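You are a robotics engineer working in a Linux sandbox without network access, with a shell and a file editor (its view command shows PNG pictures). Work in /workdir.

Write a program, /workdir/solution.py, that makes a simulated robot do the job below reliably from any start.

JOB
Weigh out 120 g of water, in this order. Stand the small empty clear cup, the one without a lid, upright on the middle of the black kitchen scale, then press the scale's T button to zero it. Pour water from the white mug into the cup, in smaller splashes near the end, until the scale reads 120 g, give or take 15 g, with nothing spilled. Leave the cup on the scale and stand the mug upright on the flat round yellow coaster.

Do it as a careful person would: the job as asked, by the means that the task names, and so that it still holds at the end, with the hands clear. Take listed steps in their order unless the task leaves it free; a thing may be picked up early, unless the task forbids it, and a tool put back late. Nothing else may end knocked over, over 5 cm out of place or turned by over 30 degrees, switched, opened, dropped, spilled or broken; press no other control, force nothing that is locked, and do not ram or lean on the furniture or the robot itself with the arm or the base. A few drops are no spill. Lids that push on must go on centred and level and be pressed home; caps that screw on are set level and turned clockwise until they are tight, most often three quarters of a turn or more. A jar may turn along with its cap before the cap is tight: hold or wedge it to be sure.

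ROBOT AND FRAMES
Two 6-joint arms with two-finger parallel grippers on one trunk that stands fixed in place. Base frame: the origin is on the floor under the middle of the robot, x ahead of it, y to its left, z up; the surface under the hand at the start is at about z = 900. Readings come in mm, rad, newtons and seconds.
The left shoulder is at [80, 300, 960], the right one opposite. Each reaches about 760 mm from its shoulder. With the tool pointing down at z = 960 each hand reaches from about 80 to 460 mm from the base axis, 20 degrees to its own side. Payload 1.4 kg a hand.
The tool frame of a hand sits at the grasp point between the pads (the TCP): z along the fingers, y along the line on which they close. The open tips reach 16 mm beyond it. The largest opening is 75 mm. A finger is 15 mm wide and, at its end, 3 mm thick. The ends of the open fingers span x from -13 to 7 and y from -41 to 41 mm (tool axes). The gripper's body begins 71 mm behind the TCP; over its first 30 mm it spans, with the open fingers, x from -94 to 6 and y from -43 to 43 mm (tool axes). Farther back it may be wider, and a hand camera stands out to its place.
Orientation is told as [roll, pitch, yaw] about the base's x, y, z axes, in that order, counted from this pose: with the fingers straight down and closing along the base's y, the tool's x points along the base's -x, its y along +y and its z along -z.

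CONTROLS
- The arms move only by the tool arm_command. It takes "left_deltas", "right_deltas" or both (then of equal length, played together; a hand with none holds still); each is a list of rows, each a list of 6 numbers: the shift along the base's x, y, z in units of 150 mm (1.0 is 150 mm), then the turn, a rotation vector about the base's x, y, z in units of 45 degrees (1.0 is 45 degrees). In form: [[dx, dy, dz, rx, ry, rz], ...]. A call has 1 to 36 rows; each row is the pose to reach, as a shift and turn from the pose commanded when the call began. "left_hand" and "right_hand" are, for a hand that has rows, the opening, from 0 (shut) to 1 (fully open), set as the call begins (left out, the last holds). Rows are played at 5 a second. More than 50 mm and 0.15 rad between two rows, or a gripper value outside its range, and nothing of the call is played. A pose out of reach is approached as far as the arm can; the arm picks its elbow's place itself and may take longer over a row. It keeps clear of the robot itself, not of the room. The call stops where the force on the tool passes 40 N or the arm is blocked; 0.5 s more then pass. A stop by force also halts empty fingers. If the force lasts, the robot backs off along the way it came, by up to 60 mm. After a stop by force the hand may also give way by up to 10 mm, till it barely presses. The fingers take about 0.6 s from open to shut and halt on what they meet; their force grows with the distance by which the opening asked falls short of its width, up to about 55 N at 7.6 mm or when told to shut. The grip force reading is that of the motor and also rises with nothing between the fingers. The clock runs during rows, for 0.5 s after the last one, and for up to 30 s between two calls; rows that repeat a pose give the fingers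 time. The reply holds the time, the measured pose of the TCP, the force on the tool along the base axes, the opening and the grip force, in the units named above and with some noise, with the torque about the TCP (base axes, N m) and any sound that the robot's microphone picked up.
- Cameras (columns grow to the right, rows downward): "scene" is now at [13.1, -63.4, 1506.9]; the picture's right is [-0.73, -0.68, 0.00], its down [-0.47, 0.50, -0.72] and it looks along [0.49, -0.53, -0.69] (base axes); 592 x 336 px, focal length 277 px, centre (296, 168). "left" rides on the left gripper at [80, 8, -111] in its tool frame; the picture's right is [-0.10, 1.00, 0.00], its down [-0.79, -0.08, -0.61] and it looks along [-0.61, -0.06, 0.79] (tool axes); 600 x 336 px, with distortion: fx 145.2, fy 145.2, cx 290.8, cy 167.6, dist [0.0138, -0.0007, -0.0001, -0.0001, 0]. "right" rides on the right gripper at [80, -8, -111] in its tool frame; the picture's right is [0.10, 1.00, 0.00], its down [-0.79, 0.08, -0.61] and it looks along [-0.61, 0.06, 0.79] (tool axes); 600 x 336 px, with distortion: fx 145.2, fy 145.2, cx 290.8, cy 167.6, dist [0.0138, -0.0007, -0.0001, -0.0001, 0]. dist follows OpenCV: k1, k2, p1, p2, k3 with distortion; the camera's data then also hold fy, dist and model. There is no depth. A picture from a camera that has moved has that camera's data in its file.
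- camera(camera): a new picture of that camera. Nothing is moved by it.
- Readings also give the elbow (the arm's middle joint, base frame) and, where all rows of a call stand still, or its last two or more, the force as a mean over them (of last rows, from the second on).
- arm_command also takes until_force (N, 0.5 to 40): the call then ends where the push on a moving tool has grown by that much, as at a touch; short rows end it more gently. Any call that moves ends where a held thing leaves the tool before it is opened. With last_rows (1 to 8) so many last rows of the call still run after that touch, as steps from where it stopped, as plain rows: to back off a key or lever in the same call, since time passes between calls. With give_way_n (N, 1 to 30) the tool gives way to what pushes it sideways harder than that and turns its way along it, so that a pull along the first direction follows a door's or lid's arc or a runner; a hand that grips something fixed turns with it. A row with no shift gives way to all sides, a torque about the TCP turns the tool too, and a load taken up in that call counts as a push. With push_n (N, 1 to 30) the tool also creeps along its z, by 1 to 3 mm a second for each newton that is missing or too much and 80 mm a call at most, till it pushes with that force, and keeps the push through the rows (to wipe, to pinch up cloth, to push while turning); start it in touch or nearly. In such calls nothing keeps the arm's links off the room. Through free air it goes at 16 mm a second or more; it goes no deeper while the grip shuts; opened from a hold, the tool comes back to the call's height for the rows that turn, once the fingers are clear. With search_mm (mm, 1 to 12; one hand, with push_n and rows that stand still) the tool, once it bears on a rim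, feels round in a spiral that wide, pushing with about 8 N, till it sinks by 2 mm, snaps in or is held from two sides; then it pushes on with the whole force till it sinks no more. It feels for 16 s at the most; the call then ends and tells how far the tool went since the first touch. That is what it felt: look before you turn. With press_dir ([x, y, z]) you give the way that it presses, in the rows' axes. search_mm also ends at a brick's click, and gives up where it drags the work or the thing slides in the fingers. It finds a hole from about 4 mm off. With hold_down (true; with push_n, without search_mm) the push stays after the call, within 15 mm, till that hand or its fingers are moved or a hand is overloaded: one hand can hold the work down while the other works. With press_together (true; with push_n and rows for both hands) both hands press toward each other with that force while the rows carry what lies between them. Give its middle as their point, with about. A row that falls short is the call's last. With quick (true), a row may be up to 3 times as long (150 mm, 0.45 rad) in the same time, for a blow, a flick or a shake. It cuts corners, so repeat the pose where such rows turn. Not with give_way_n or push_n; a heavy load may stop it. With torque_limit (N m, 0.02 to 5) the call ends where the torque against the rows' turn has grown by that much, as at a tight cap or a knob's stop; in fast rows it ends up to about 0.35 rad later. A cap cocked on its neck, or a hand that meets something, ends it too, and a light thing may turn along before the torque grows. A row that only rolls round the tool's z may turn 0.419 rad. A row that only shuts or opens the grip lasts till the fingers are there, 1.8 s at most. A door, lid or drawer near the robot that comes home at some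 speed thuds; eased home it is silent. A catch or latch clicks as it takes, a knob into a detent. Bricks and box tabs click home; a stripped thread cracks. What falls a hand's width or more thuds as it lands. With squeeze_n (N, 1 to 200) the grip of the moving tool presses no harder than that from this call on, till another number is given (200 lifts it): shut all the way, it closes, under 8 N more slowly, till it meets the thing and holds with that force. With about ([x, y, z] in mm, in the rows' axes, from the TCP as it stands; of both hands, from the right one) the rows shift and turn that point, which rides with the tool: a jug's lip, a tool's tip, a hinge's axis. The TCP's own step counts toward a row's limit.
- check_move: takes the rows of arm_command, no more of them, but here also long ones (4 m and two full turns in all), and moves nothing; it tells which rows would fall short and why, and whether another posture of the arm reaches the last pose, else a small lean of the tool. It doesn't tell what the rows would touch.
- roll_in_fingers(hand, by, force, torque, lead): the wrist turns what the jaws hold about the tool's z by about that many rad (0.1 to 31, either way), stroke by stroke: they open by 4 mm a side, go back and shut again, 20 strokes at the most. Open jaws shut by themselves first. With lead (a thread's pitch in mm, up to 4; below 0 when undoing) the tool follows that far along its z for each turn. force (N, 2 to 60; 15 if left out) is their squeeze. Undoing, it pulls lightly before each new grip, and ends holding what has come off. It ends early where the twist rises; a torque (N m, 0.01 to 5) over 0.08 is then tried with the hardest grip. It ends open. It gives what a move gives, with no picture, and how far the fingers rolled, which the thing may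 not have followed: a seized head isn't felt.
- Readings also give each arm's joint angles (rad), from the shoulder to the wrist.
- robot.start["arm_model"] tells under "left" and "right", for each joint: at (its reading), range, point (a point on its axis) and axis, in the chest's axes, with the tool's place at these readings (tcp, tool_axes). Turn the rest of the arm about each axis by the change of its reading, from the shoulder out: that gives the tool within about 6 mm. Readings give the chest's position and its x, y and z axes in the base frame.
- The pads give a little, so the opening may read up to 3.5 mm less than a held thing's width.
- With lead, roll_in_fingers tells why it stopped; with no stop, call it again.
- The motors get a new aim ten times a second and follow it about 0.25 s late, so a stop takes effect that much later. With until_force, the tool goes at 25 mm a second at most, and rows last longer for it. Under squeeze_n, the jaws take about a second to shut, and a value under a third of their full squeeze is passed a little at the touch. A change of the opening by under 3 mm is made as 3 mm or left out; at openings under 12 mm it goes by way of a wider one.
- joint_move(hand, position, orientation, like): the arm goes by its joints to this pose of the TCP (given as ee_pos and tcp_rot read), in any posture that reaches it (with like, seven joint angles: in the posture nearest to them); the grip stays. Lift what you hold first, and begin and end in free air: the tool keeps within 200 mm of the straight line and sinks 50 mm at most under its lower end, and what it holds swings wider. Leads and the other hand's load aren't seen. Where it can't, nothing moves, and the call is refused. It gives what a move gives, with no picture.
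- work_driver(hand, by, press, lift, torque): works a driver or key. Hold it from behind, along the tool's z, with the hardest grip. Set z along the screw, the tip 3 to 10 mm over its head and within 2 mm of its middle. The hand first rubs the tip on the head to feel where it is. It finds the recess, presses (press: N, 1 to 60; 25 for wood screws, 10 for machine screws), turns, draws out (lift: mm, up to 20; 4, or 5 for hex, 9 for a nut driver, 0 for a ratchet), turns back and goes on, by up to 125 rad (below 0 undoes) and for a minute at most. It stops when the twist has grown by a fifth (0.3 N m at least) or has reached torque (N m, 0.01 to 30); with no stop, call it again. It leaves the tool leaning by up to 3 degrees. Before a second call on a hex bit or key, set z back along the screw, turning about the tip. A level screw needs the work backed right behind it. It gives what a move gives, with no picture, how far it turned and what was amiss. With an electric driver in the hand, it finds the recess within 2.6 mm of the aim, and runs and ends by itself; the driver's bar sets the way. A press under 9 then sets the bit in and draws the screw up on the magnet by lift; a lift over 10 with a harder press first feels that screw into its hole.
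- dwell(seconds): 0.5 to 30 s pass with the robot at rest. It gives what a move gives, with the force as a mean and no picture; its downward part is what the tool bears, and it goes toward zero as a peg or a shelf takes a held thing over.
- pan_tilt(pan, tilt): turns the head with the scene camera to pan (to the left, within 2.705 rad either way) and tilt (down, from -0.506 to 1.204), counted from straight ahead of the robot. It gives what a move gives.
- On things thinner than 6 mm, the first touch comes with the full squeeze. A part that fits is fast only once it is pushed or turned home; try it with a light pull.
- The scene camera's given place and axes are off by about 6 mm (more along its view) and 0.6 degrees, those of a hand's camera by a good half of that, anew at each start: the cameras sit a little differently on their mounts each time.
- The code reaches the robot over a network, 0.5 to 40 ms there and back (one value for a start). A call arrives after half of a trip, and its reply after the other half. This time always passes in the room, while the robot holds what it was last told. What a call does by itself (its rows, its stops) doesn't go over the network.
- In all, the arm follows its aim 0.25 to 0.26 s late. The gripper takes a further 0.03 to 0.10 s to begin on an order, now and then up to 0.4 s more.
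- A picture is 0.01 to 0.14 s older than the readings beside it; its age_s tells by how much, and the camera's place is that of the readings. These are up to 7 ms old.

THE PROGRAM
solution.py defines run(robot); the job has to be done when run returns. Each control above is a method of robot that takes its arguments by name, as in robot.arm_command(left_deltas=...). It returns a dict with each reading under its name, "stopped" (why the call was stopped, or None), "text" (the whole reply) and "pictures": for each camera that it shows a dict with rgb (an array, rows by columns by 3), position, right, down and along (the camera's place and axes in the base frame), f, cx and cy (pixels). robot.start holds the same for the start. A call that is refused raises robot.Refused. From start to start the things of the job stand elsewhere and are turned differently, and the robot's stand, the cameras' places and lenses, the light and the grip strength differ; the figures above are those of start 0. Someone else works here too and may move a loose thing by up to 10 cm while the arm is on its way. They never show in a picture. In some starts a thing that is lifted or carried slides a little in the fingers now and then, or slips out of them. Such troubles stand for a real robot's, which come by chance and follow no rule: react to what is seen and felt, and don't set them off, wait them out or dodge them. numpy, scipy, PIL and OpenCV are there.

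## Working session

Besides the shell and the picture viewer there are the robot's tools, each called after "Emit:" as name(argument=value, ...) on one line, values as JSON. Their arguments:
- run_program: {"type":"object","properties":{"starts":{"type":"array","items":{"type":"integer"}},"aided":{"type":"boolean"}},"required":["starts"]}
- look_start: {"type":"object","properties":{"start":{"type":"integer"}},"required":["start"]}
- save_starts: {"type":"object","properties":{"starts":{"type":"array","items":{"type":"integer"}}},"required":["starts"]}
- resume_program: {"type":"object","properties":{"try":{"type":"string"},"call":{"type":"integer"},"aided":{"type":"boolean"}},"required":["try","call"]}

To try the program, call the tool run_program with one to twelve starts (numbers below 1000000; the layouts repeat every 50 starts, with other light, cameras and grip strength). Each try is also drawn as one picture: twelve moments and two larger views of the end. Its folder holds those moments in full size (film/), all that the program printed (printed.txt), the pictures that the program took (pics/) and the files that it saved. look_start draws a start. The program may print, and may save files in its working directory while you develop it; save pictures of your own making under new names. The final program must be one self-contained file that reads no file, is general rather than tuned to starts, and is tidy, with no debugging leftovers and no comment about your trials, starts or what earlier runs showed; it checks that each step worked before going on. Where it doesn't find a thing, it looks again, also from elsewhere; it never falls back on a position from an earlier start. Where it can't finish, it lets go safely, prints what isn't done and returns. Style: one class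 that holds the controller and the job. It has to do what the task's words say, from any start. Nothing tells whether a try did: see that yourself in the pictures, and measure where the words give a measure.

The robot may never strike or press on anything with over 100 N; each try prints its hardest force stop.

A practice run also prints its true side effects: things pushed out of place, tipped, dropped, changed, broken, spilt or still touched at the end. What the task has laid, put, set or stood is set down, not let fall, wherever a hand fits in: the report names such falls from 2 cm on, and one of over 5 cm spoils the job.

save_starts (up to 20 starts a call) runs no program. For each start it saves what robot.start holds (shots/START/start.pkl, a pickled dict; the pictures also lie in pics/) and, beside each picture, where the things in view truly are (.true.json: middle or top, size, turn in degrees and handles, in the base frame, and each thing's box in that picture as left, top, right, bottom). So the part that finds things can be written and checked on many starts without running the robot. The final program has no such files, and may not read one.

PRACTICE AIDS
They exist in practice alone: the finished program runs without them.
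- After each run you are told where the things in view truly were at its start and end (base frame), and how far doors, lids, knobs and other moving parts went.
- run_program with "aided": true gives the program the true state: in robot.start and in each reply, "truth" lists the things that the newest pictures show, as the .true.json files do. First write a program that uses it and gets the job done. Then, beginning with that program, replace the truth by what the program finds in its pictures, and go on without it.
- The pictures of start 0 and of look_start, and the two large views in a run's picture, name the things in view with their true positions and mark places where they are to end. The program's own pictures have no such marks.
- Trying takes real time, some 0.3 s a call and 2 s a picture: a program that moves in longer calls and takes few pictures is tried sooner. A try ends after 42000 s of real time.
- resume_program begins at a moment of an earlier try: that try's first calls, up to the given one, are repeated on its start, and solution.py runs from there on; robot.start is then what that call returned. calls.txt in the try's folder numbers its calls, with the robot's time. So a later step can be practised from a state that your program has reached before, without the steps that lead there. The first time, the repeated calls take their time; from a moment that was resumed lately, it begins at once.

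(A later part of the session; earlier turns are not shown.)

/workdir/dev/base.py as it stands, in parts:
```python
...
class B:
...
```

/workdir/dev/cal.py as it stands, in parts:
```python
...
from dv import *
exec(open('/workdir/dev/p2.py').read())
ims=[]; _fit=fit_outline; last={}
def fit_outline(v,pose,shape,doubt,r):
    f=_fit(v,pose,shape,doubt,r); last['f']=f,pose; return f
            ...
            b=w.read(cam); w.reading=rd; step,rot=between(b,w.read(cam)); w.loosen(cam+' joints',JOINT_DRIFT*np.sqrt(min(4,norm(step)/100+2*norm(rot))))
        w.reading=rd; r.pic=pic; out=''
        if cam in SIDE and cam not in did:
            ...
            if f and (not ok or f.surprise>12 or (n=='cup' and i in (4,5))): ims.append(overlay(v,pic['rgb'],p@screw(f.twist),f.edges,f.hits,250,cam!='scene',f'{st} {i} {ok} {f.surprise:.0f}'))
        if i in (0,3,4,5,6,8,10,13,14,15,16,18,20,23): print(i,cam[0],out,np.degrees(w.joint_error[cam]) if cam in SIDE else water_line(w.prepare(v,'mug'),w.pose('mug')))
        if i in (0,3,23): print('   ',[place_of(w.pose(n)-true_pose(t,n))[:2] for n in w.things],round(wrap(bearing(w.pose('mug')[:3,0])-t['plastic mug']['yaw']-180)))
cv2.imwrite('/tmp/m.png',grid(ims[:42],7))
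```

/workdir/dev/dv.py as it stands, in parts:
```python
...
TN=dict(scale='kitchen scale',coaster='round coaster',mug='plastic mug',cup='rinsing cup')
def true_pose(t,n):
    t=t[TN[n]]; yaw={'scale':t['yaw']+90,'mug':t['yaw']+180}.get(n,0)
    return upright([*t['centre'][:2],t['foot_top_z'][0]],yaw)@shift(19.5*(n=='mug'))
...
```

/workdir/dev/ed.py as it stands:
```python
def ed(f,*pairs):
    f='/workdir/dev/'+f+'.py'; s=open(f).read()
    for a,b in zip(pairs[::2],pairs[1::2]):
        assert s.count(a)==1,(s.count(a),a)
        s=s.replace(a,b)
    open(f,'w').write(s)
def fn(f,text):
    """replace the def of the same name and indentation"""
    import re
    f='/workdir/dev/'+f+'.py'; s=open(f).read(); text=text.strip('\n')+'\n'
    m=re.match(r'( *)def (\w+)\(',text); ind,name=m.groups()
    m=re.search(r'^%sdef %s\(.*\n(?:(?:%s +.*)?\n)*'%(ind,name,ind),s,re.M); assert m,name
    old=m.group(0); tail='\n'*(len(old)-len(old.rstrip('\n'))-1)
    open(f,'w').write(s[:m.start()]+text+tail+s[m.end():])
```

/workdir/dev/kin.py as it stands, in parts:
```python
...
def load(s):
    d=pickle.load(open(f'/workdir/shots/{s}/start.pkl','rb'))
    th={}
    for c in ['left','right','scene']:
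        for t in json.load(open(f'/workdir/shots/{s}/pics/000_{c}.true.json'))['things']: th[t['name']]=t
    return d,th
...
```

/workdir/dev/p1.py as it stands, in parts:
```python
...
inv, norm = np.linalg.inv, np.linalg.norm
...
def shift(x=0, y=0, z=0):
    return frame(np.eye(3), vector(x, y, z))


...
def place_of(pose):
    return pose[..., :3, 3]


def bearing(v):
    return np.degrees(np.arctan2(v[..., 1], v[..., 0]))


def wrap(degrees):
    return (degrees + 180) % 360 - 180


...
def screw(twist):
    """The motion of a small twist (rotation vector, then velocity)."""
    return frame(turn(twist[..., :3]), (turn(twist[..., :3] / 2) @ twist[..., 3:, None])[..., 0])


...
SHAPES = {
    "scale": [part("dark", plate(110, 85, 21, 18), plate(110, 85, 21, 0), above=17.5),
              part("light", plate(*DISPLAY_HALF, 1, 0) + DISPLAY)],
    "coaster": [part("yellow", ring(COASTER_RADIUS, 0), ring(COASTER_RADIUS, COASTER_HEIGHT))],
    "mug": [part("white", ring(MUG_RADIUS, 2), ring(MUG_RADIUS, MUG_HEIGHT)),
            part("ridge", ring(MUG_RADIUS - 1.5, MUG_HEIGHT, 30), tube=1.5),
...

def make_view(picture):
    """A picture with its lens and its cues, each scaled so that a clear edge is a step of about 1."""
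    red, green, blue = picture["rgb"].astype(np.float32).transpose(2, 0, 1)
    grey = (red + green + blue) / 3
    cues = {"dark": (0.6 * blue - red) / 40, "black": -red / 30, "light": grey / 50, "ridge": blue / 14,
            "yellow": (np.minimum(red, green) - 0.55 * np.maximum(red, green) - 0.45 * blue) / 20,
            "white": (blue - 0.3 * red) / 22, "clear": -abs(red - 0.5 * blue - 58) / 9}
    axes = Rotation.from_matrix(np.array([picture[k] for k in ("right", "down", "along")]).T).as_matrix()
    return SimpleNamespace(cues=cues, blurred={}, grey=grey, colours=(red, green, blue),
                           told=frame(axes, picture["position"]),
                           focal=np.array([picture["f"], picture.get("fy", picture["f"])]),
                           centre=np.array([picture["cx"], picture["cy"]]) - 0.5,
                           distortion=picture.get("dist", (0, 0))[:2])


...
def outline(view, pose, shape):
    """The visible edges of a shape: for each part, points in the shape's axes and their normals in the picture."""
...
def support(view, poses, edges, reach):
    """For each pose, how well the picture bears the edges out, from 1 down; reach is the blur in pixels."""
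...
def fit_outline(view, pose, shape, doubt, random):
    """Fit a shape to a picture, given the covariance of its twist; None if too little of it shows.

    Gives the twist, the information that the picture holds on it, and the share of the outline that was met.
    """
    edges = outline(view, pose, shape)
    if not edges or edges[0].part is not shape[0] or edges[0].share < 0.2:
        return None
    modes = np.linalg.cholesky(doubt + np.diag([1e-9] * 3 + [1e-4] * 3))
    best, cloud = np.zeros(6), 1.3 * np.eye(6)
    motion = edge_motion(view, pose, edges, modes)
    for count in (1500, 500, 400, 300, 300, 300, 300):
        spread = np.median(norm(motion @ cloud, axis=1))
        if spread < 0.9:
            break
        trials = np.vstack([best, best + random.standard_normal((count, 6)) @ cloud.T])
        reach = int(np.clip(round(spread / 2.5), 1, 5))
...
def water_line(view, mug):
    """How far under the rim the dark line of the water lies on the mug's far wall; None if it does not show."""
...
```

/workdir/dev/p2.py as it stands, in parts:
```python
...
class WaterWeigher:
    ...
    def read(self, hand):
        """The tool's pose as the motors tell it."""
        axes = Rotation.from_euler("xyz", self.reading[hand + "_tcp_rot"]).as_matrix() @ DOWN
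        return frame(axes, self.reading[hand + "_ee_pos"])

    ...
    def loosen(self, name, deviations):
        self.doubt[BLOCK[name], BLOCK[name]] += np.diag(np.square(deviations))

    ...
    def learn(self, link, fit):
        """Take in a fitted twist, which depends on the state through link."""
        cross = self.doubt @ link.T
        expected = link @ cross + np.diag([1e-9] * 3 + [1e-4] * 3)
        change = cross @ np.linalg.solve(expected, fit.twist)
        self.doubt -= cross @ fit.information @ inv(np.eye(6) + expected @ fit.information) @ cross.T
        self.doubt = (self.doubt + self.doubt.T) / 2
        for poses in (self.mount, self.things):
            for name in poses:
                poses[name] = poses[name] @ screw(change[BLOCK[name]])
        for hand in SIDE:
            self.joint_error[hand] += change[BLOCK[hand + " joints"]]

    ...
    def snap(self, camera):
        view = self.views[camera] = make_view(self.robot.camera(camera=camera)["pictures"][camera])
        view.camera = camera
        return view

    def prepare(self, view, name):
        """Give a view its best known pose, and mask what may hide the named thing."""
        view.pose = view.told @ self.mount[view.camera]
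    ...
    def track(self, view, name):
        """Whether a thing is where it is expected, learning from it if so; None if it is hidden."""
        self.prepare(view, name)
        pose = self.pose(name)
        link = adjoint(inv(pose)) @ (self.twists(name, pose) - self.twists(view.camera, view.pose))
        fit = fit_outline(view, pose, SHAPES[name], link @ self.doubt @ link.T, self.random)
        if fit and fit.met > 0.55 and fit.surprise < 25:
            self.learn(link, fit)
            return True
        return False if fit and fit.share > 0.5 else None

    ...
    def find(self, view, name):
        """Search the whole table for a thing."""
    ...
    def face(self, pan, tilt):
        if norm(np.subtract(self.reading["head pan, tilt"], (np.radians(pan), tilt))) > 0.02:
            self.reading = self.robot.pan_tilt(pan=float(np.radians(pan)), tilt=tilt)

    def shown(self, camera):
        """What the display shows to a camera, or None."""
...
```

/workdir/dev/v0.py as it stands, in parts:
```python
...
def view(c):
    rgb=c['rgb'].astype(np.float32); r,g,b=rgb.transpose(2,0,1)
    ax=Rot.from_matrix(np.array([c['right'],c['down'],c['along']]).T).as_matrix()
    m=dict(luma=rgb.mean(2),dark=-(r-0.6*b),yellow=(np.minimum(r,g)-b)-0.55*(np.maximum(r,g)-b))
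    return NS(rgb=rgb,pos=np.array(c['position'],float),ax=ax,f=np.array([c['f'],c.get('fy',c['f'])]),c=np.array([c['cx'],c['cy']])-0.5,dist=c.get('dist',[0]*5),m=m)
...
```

View /tmp/m.png

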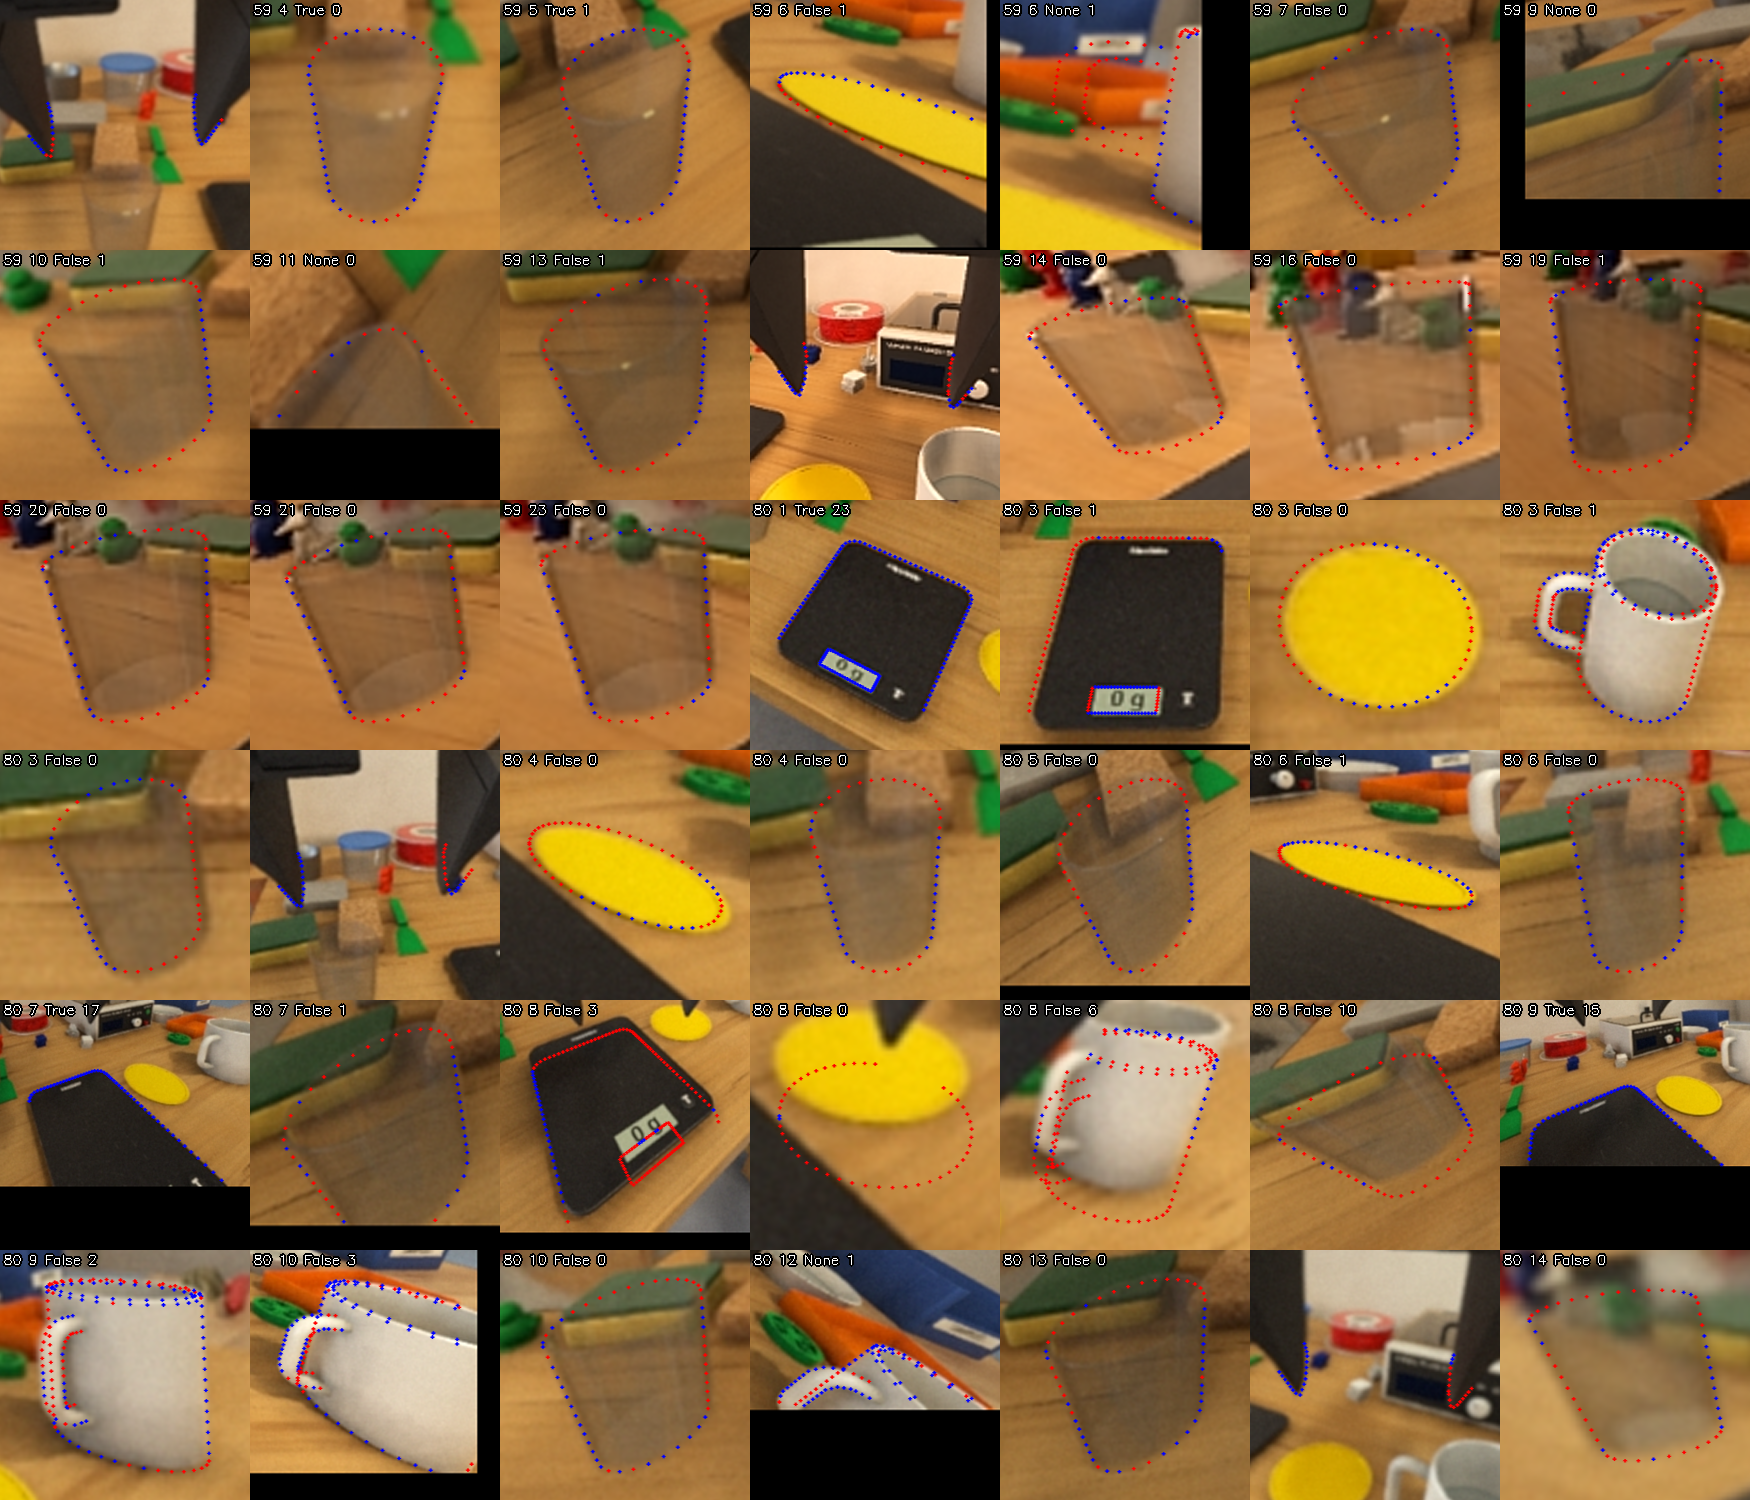

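```bash
cd /workdir; ./py - <<'E'
from ed import *
ed('p1','np.linalg.cholesky(doubt + np.diag([1e-9] * 3 + [1e-4] * 3))','np.linalg.cholesky(doubt + FIT_NOISE)',
'def make_view(picture):','FIT_NOISE = np.diag([0.006] * 3 + [0.9] * 3) ** 2\n\n\ndef make_view(picture):')
ed('p2','link @ cross + np.diag([1e-9] * 3 + [1e-4] * 3)','link @ cross + FIT_NOISE',
'''        view.camera = camera
''','''        view.camera = camera
        for name in self.things:
            held = name in self.holder
            self.loosen(name, [0.004 * held, 0.006 * held, 0.02 if name == "mug" else 0.002, 0.6, 0.6, 0.6 * held])
''','''tilt=tilt)
''','''tilt=tilt)
            self.loosen("scene", [0.006, 0.006, 0.006, 3, 3, 3])
''')
ed('cal',"        w.reading=rd; r.pic","        if cam=='scene' and i: w.loosen('scene',[.006]*3+[3]*3)\n        w.reading=rd; r.pic",
"        if i in (0,3,4,5,6,8","        if cam!='right': w.prepare(v,'cup'); data.append((pic,v.pose,v.depth.astype(np.float16),w.pose('cup')))\n        if 0 and i in (0,3,4,5,6,8","ims=[];","ims=[];data=[];","cv2.imwrite(","pickle.dump(data,open('/tmp/cup.pkl','wb'));cv2.imwrite(")
E
./py dev/cal.py 59 61 72 80; cat > /tmp/t.py <<'E'
from dv import *
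data=pickle.load(open('/tmp/cup.pkl','rb')); rnd=np.random.default_rng(0)
G=lambda x,s:cv2.GaussianBlur(x,(0,0),s)
for name,f in dict(lin=lambda r,g,b:-abs(r-.5*b-58)/5,
   k03=lambda r,g,b:(np.log(b+10)-1.3*np.log(r+10))/.08,
   k06=lambda r,g,b:(np.log(b+10)-1.6*np.log(r+10))/.1,
   k06abs=lambda r,g,b:-abs(np.log(b+10)-1.6*np.log(r+10)+3.1)/.1,
   k06o30=lambda r,g,b:(np.log(b+40)-1.6*np.log(r+40))/.08,
   k12=lambda r,g,b:(np.log(b+10)-2.2*np.log(r+10))/.13,
   k06hi=lambda r,g,b:(np.log(b+10)-1.6*np.log(r+10))/.16,
   ).items():
    A=[];B=[];SA=[];SB=[]
    for pic,pose,depth,T in data:
        v=make_view(pic); v.pose=pose; v.depth=depth.astype(np.float32); v.cues['clear']=f(*v.colours)
        D=np.diag([1e-4]*3+[9,9,4]); a=fit_outline(v,T,SHAPES['cup'],D,rnd)
        if not a or a.share<.6: continue
        A.append(a.met); SA.append(support(v,T@screw(a.twist),a.edges,2))
        for d in ((30,0),(-30,0),(0,30),(0,-30),(-70,60)):
            b=fit_outline(v,T@shift(*d),SHAPES['cup'],D,rnd)
            if b and b.share>.5: B.append(b.met); SB.append(support(v,T@shift(*d)@screw(b.twist),b.edges,2))
    P=lambda x,q:(np.percentile(x,q)*100).round()
    print(name,P(A,[2,10,50]),P(B,[50,90,99]),'support',P(SA,[2,10,50]),P(SB,[50,90,99]))
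E
./py /tmp/t.py
```

```text
    [array([-0.4, -0. ]), array([ 0.3, -1.5]), array([-2. , -3.6]), array([0.4, 1.9])] 62
    [array([ 0.8, -0.9]), array([ 1.8, -2.3]), array([ 0.9, -4.3]), array([-0.1,  0.1])] 61
mount [-1.4 -0.6 -3.4] 0.8333333333333334
mount [ 0.9 -0.5 -0.2] 0.6111111111111112
    [array([ 0.8, -0. ]), array([ 0.4, -2.3]), array([-0.3, -4.1]), array([1.2, 0.9])] 55
    [array([ 7.3, -9.3]), array([ 7.9, -9.8]), array([  7.4, -10. ]), array([ 7.7, -7.3])] -24
    [array([ 7.1, -7.8]), array([ 7.9, -9.5]), array([ 6.6, -9.9]), array([ 7.5, -6.3])] -24
mount [-2.6  1.6  6.2] 1.0
mount [0.7 0.2 0.7] 0.6666666666666666
    [array([ 5.7, -4.2]), array([ 5.4, -6.8]), array([ 5. , -7.4]), array([ 5.3, -1.5])] -30
    [array([ 6.7, -0.2]), array([11.7, -2.9]), array([ 7.6, -3.7]), array([3.9, 0.5])] -1
    [array([6.6, 0. ]), array([11.6, -2.7]), array([ 7.8, -3.7]), array([3.4, 0.3])] -1
mount [ 2.   0.2 -4.5] 0.9444444444444444
mount [-0.3  3.3  1.7] 0.8055555555555556
    [array([ 3.6, -2.7]), array([ 7.6, -4. ]), array([ 2.9, -4.4]), array([2.5, 0.5])] -1
    [array([-0. , 20.7]), array([ 0.2, 18.3]), array([-2.6, 17.2]), array([ 4.2, 24.4])] 1
    [array([ 0.9, 17.1]), array([ 4.3, 15.9]), array([ 4.1, 14.8]), array([ 0.8, 19.5])] 2
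mount [-0.8  0.6  0.7] 0.6666666666666666
mount [-1.2 -1.6  0.9] 0.5833333333333334
    [array([ 2. , 11.4]), array([ 4.9, 10.7]), array([ 4.1, 10.6]), array([ 1.6, 15.1])] 2
lin [37. 48. 74.] [19. 31. 41.] support [47. 70. 84.] [28. 45. 63.]
k03 [34. 49. 57.] [13. 30. 41.] support [46. 61. 82.] [19. 43. 62.]
k06 [36. 51. 62.] [ 9. 24. 36.] support [43. 64. 84.] [17. 42. 56.]
k06abs [36. 53. 62.] [ 9. 25. 38.] support [45. 69. 87.] [18. 43. 60.]
k06o30 [38. 59. 72.] [ 8. 21. 28.] support [44. 64. 84.] [18. 41. 57.]
k12 [38. 58. 72.] [ 9. 21. 31.] support [43. 65. 82.] [19. 40. 59.]
k06hi [33. 51. 57.] [ 6. 17. 28.] support [33. 57. 76.] [12. 34. 47.]
```

```bash
cd /workdir
./py - <<'E'
from ed import *
ed('p1','''"white": (blue - 0.3 * red) / 22, "clear": -abs(red - 0.5 * blue - 58) / 9}''','''"white": (np.minimum(red, blue) - 0.3 * np.maximum(red, green)) / 20,
            "clear": -abs(np.log(blue + 40) - 1.8 * np.log(red + 40) + 4.15) / 0.085}''')
ed('p2','fit.met > 0.55 and','fit.met > (0.4 if name == "cup" else 0.5) and')
E
cat > /tmp/t.py <<'E'
from dv import *
exec(open('/workdir/dev/p2.py').read())
class Fake:
    def camera(s,camera): return s.start
ims=[]
for st in range(int(sys.argv[1]),51,2):
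    d,t=load(st); r=Fake(); r.start=d; w=WaterWeigher(r); v=w.snap('scene'); out=[]
    for n in SHAPES:
        ok=('scale' in w.things or n=='scale') and w.find(v,n)
        if TN[n] not in t: out.append('?'+str(ok)); continue
        if ok: out.append('%d'%norm(place_of(w.pose(n)-true_pose(t,n))))
        else:
            e=outline(w.prepare(v,n),true_pose(t,n),SHAPES[n]); out.append('miss%.1f'%(e[0].share if e else 0))
    if 'mug' in w.things and 'plastic mug' in t:
        out+=['| yaw %d err %d'%(t['plastic mug']['yaw'],wrap(bearing(w.pose('mug')[:3,0])-t['plastic mug']['yaw']-180)),str(water_line(w.prepare(v,'mug'),w.pose('mug')))]
    print(st,'pan %d'%w.facing,*out)
E
./py /tmp/t.py 0 > /tmp/o0 2>&1 & ./py /tmp/t.py 1 > /tmp/o1 2>&1; wait; paste /tmp/o0 /tmp/o1 | column -t -s $'\t'
```

```text
bash: column: command not found
```

```bash
paste /tmp/o0 /tmp/o1
```

```text
0 pan -46 2 5 miss0.0 4	1 pan 0 2 5 4 3 | yaw 41 err 2 50.0
2 pan 14 6 17 9 4 | yaw -1 err 0 49.0	3 pan 4 ?True 4 1 1 | yaw 143 err 0 50.0
4 pan 1 8 12 5 9 | yaw 173 err 0 49.5	5 pan -2 5 8 6 8 | yaw 2 err -55 49.5
6 pan -4 4 13 15 8 | yaw -150 err -1 49.5	7 pan -1 ?True 16 11 9 | yaw -97 err 0 48.0
8 pan -12 0 4 1 574 | yaw 73 err 0 47.5	9 pan 8 2 3 3 4 | yaw -48 err 0 50.0
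10 pan -14 8 16 12 14 | yaw -94 err 35 50.5	11 pan 9 7 9 6 34 | yaw -18 err -34 49.0
12 pan 19 ?True 4 9 13 | yaw 90 err 0 48.5	13 pan 1 8 19 13 13 | yaw 177 err 0 48.0
14 pan 24 ?True 12 miss1.0 7	15 pan 15 7 9 8 14 | yaw 140 err 0 49.0
16 pan 12 6 20 12 9 | yaw 176 err 0 48.0	17 pan 8 12 16 10 9 | yaw -77 err 0 49.5
18 pan -11 9 7 10 8 | yaw 9 err -1 48.5	19 pan 8 ?True 8 4 10 | yaw 61 err 0 46.5
20 pan 7 6 12 5 13 | yaw -32 err 33 48.5	21 pan 15 0 1 2 6 | yaw -97 err 0 48.5
22 pan -14 5 9 7 2 | yaw -179 err 0 49.0	23 pan 3 813 miss1.0 15 9 | yaw 49 err 0 51.5
24 pan -11 17 miss1.0 15 15 | yaw 78 err -1 47.5	25 pan -6 3 10 2 4 | yaw 149 err -1 47.5
26 pan 9 8 23 12 9 | yaw -139 err -1 48.0	27 pan 7 9 12 7 15 | yaw -82 err -4 50.0
28 pan -4 15 16 13 13 | yaw 124 err 0 47.5	29 pan 4 17 9 12 21 | yaw -42 err -16 50.0
30 pan 13 9 8 13 10 | yaw 81 err 0 49.5	31 pan -1 2 8 8 miss0.5 | yaw 68 err 4 51.0
32 pan 0 4 10 3 miss0.8 | yaw -173 err -1 49.0	33 pan 3 0 7 4 4 | yaw -100 err 104 48.5
34 pan -10 12 18 miss0.5 10	35 pan -8 0 6 4 2 | yaw -40 err 41 48.5
36 pan -7 7 15 9 9 | yaw 97 err 0 48.0	37 pan 6 730 miss1.0 6 miss1.0 | yaw -143 err -2 52.0
38 pan 14 ?True miss1.0 miss1.0 miss1.0	39 pan -7 7 6 6 10 | yaw 3 err -2 50.0
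40 pan 19 11 7 13 14 | yaw -113 err 2 48.5	41 pan 15 9 15 miss1.0 9
42 pan -10 12 567 16 13 | yaw -170 err 0 51.5	43 pan 4 17 27 17 miss0.5 | yaw -110 err 0 47.5
44 pan 12 ?True 8 10 4 | yaw 155 err 0 50.5	45 pan -1 8 17 miss0.5 7
46 pan -2 411 13 16 miss1.0 | yaw 162 err 0 51.0	47 pan -9 579 8 9 miss1.0 | yaw 0 err -2 51.5
48 pan 7 1 5 2 3 | yaw 55 err 0 48.5	49 pan 2 ?True 5 2 11 | yaw -35 err 1 49.5
50 pan -56 7 10 miss0.0 6	
```

```bash
cd /workdir; cut -c1-170 runs/005_start4/printed.txt | sed -n 12,50p; sed -n 28,42p runs/005_start4/calls.txt | cut -c1-200
```

```text
    {'name': 'rinsing cup', 'centre': [554.0, 89.0, 985.0], 'size': [72.0, 70.0, 85.0], 'yaw': 67.0, 'tilt': 1, 'foot_top_z': [942.0, 1029.0]}
[550.9, 92.2, 982.3] [1.9, -0.7, 2.0]
    {'name': 'rinsing cup', 'centre': [555.0, 89.0, 979.0], 'size': [72.0, 70.0, 85.0], 'yaw': 67.0, 'tilt': 1, 'foot_top_z': [935.0, 1022.0]}
[550.1, 92.2, 974.8] [-0.1, -0.2, 1.8]
    {'name': 'rinsing cup', 'centre': [554.0, 89.0, 971.0], 'size': [72.0, 70.0, 85.0], 'yaw': 67.0, 'tilt': 1, 'foot_top_z': [928.0, 1014.0]}
[550.8, 91.7, 969.1] [-0.1, -0.9, 1.4]
    {'name': 'rinsing cup', 'centre': [555.0, 89.0, 966.0], 'size': [72.0, 70.0, 85.0], 'yaw': 67.0, 'tilt': 1, 'foot_top_z': [923.0, 1009.0]}
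    {'name': 'rinsing cup', 'centre': [558.0, 89.0, 961.0], 'size': [72.0, 70.0, 85.0], 'yaw': 67.0, 'tilt': 0, 'foot_top_z': [918.0, 1003.0]}
go left [436.45  36.59 982.86] err [-4.95  2.81  4.24] [ 0.07 -0.08 -0.2 ] F [-8.8, 6.7, -3.6] gap 53.9 t 21.5
go left [436.45  36.59 947.86] err [ 1.65 -1.09  3.24] [-0.11 -0.16  0.09] F [2.0, -2.8, 2.4] gap 39.5 t 22.4
[436.9, 35.6, 944.9] [0.8, -0.8, 1.3] None
    {'name': 'kitchen scale tare button', 'centre': [444.0, 35.0, 919.0], 'handles': [[444.0, 35.0, 921.0]], 'moves': 'slides', 'axis': [0.0, 0.0, -1.0], 'now': -0.0, 'sh
[438.0, 35.0, 942.3] [2.2, -2.2, 2.2] None
    {'name': 'kitchen scale tare button', 'centre': [444.0, 35.0, 919.0], 'handles': [[444.0, 35.0, 921.0]], 'moves': 'slides', 'axis': [0.0, 0.0, -1.0], 'now': -0.0, 'sh
[437.3, 34.5, 939.7] [-0.3, -0.7, 2.6] None
    {'name': 'kitchen scale tare button', 'centre': [444.0, 35.0, 919.0], 'handles': [[444.0, 35.0, 921.0]], 'moves': 'slides', 'axis': [0.0, 0.0, -1.0], 'now': -0.0, 'sh
[437.5, 34.0, 937.5] [1.1, -1.7, 3.6] None
    {'name': 'kitchen scale tare button', 'centre': [444.0, 35.0, 918.0], 'handles': [[444.0, 35.0, 919.0]], 'moves': 'slides', 'axis': [0.0, 0.0, -1.0], 'now': 1.4, 'shu
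[437.6, 34.0, 936.8] [3.2, -1.7, 5.5] None
    {'name': 'kitchen scale tare button', 'centre': [444.0, 35.0, 917.0], 'handles': [[444.0, 35.0, 918.0]], 'moves': 'slides', 'axis': [0.0, 0.0, -1.0], 'now': 2.0, 'shu
[437.8, 34.1, 936.5] [2.8, -1.6, 8.4] None
    {'name': 'kitchen scale tare button', 'centre': [444.0, 35.0, 917.0], 'handles': [[444.0, 35.0, 918.0]], 'moves': 'slides', 'axis': [0.0, 0.0, -1.0], 'now': 2.0, 'shu
go left [ 443.  182. 1009.] err [ 0.8  0.  -3.2] [0.45 0.37 0.56] F [-2.8, 0.1, -4.0] gap 74.5 t 30.1
go right [ 370.37 -192.91  983.  ] err [3.53 0.41 5.4 ] [ 0.01 -0.39 -0.01] F [3.0, 2.2, 2.4] gap 52.8 t 32.5
go right [ 420. -199.  963.] err [-6.5 -0.8 -6.6] [-0.24  0.16 -0.38] F [-3.3, -0.8, -1.3] gap 52.8 t 34.2
10.5 56.7
    {'name': 'plastic mug', 'centre': [474.0, -205.0, 958.0], 'size': [121.0, 82.0, 110.0], 'yaw': 177.0, 'tilt': 6, 'foot_top_z': [897.0, 1019.0], 'handles': [[421.0, -2
[409.7, -200.2, 962.3] [-0.038, -0.996, -0.082] [0.1, 0.6, -6.3] [0.12, 0.01, -0.04]
    {'name': 'plastic mug', 'centre': [468.0, -206.0, 959.0], 'size': [121.0, 82.0, 110.0], 'yaw': 178.0, 'tilt': 7, 'foot_top_z': [898.0, 1020.0], 'handles': [[415.0, -2
[402.8, -202.7, 970.1] [-0.082, -0.944, -0.04] [2.0, 0.6, -5.6] [0.06, 0.11, -0.01]
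    {'name': 'plastic mug', 'centre': [461.0, -209.0, 964.0], 'size': [121.0, 82.0, 110.0], 'yaw': 178.0, 'tilt': 9, 'foot_top_z': [899.0, 1028.0], 'handles': [[408.0, -2
[404.9, -202.2, 989.7] [-0.081, -0.946, -0.04] [1.2, 1.4, -6.3] [0.11, 0.09, -0.01]
    {'name': 'plastic mug', 'centre': [463.0, -208.0, 983.0], 'size': [121.0, 82.0, 110.0], 'yaw': 178.0, 'tilt': 9, 'foot_top_z': [919.0, 1048.0], 'handles': [[410.0, -2
    {'name': 'plastic mug', 'centre': [463.0, -208.0, 985.0], 'size': [121.0, 82.0, 110.0], 'yaw': 178.0, 'tilt': 9, 'foot_top_z': [920.0, 1049.0], 'handles': [[411.0, -2
[404.2, -201.5, 996.1] [-0.351, -0.928, 0.208] [-3.3, -3.3, -6.1] [0.18, 0.16, 0.05]
    {'name': 'plastic mug', 'centre': [464.0, -206.0, 992.0], 'size': [121.0, 82.0, 110.0], 'yaw': 179.0, 'tilt': 18, 'foot_top_z': [923.0, 1061.0], 'handles': [[411.0, -
[406.8, -201.2, 998.2] [-0.598, -0.866, 0.416] [-1.4, -2.5, -5.3] [0.19, 0.25, 0.1]
    {'name': 'plastic mug', 'centre': [467.0, -204.0, 995.0], 'size': [121.0, 82.0, 110.0], 'yaw': 180.0, 'tilt': 28, 'foot_top_z': [922.0, 1067.0], 'handles': [[414.0, -
[407.4, -200.7, 998.6] [-0.806, -0.768, 0.592] [-2.8, -3.0, -5.0] [0.11, 0.23, 0.03]
28 24.5 s arm_command
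29 25.2 s arm_command
30 26.0 s arm_command
31 26.7 s arm_command
32 27.4 s arm_command
33 27.4 s camera
34 28.4 s arm_command
35 28.4 s camera
36 30.1 s arm_command
37 30.1 s camera
38 32.5 s arm_command
39 34.2 s arm_command
40 34.2 s camera
41 36.4 s arm_command
42 36.4 s camera
```

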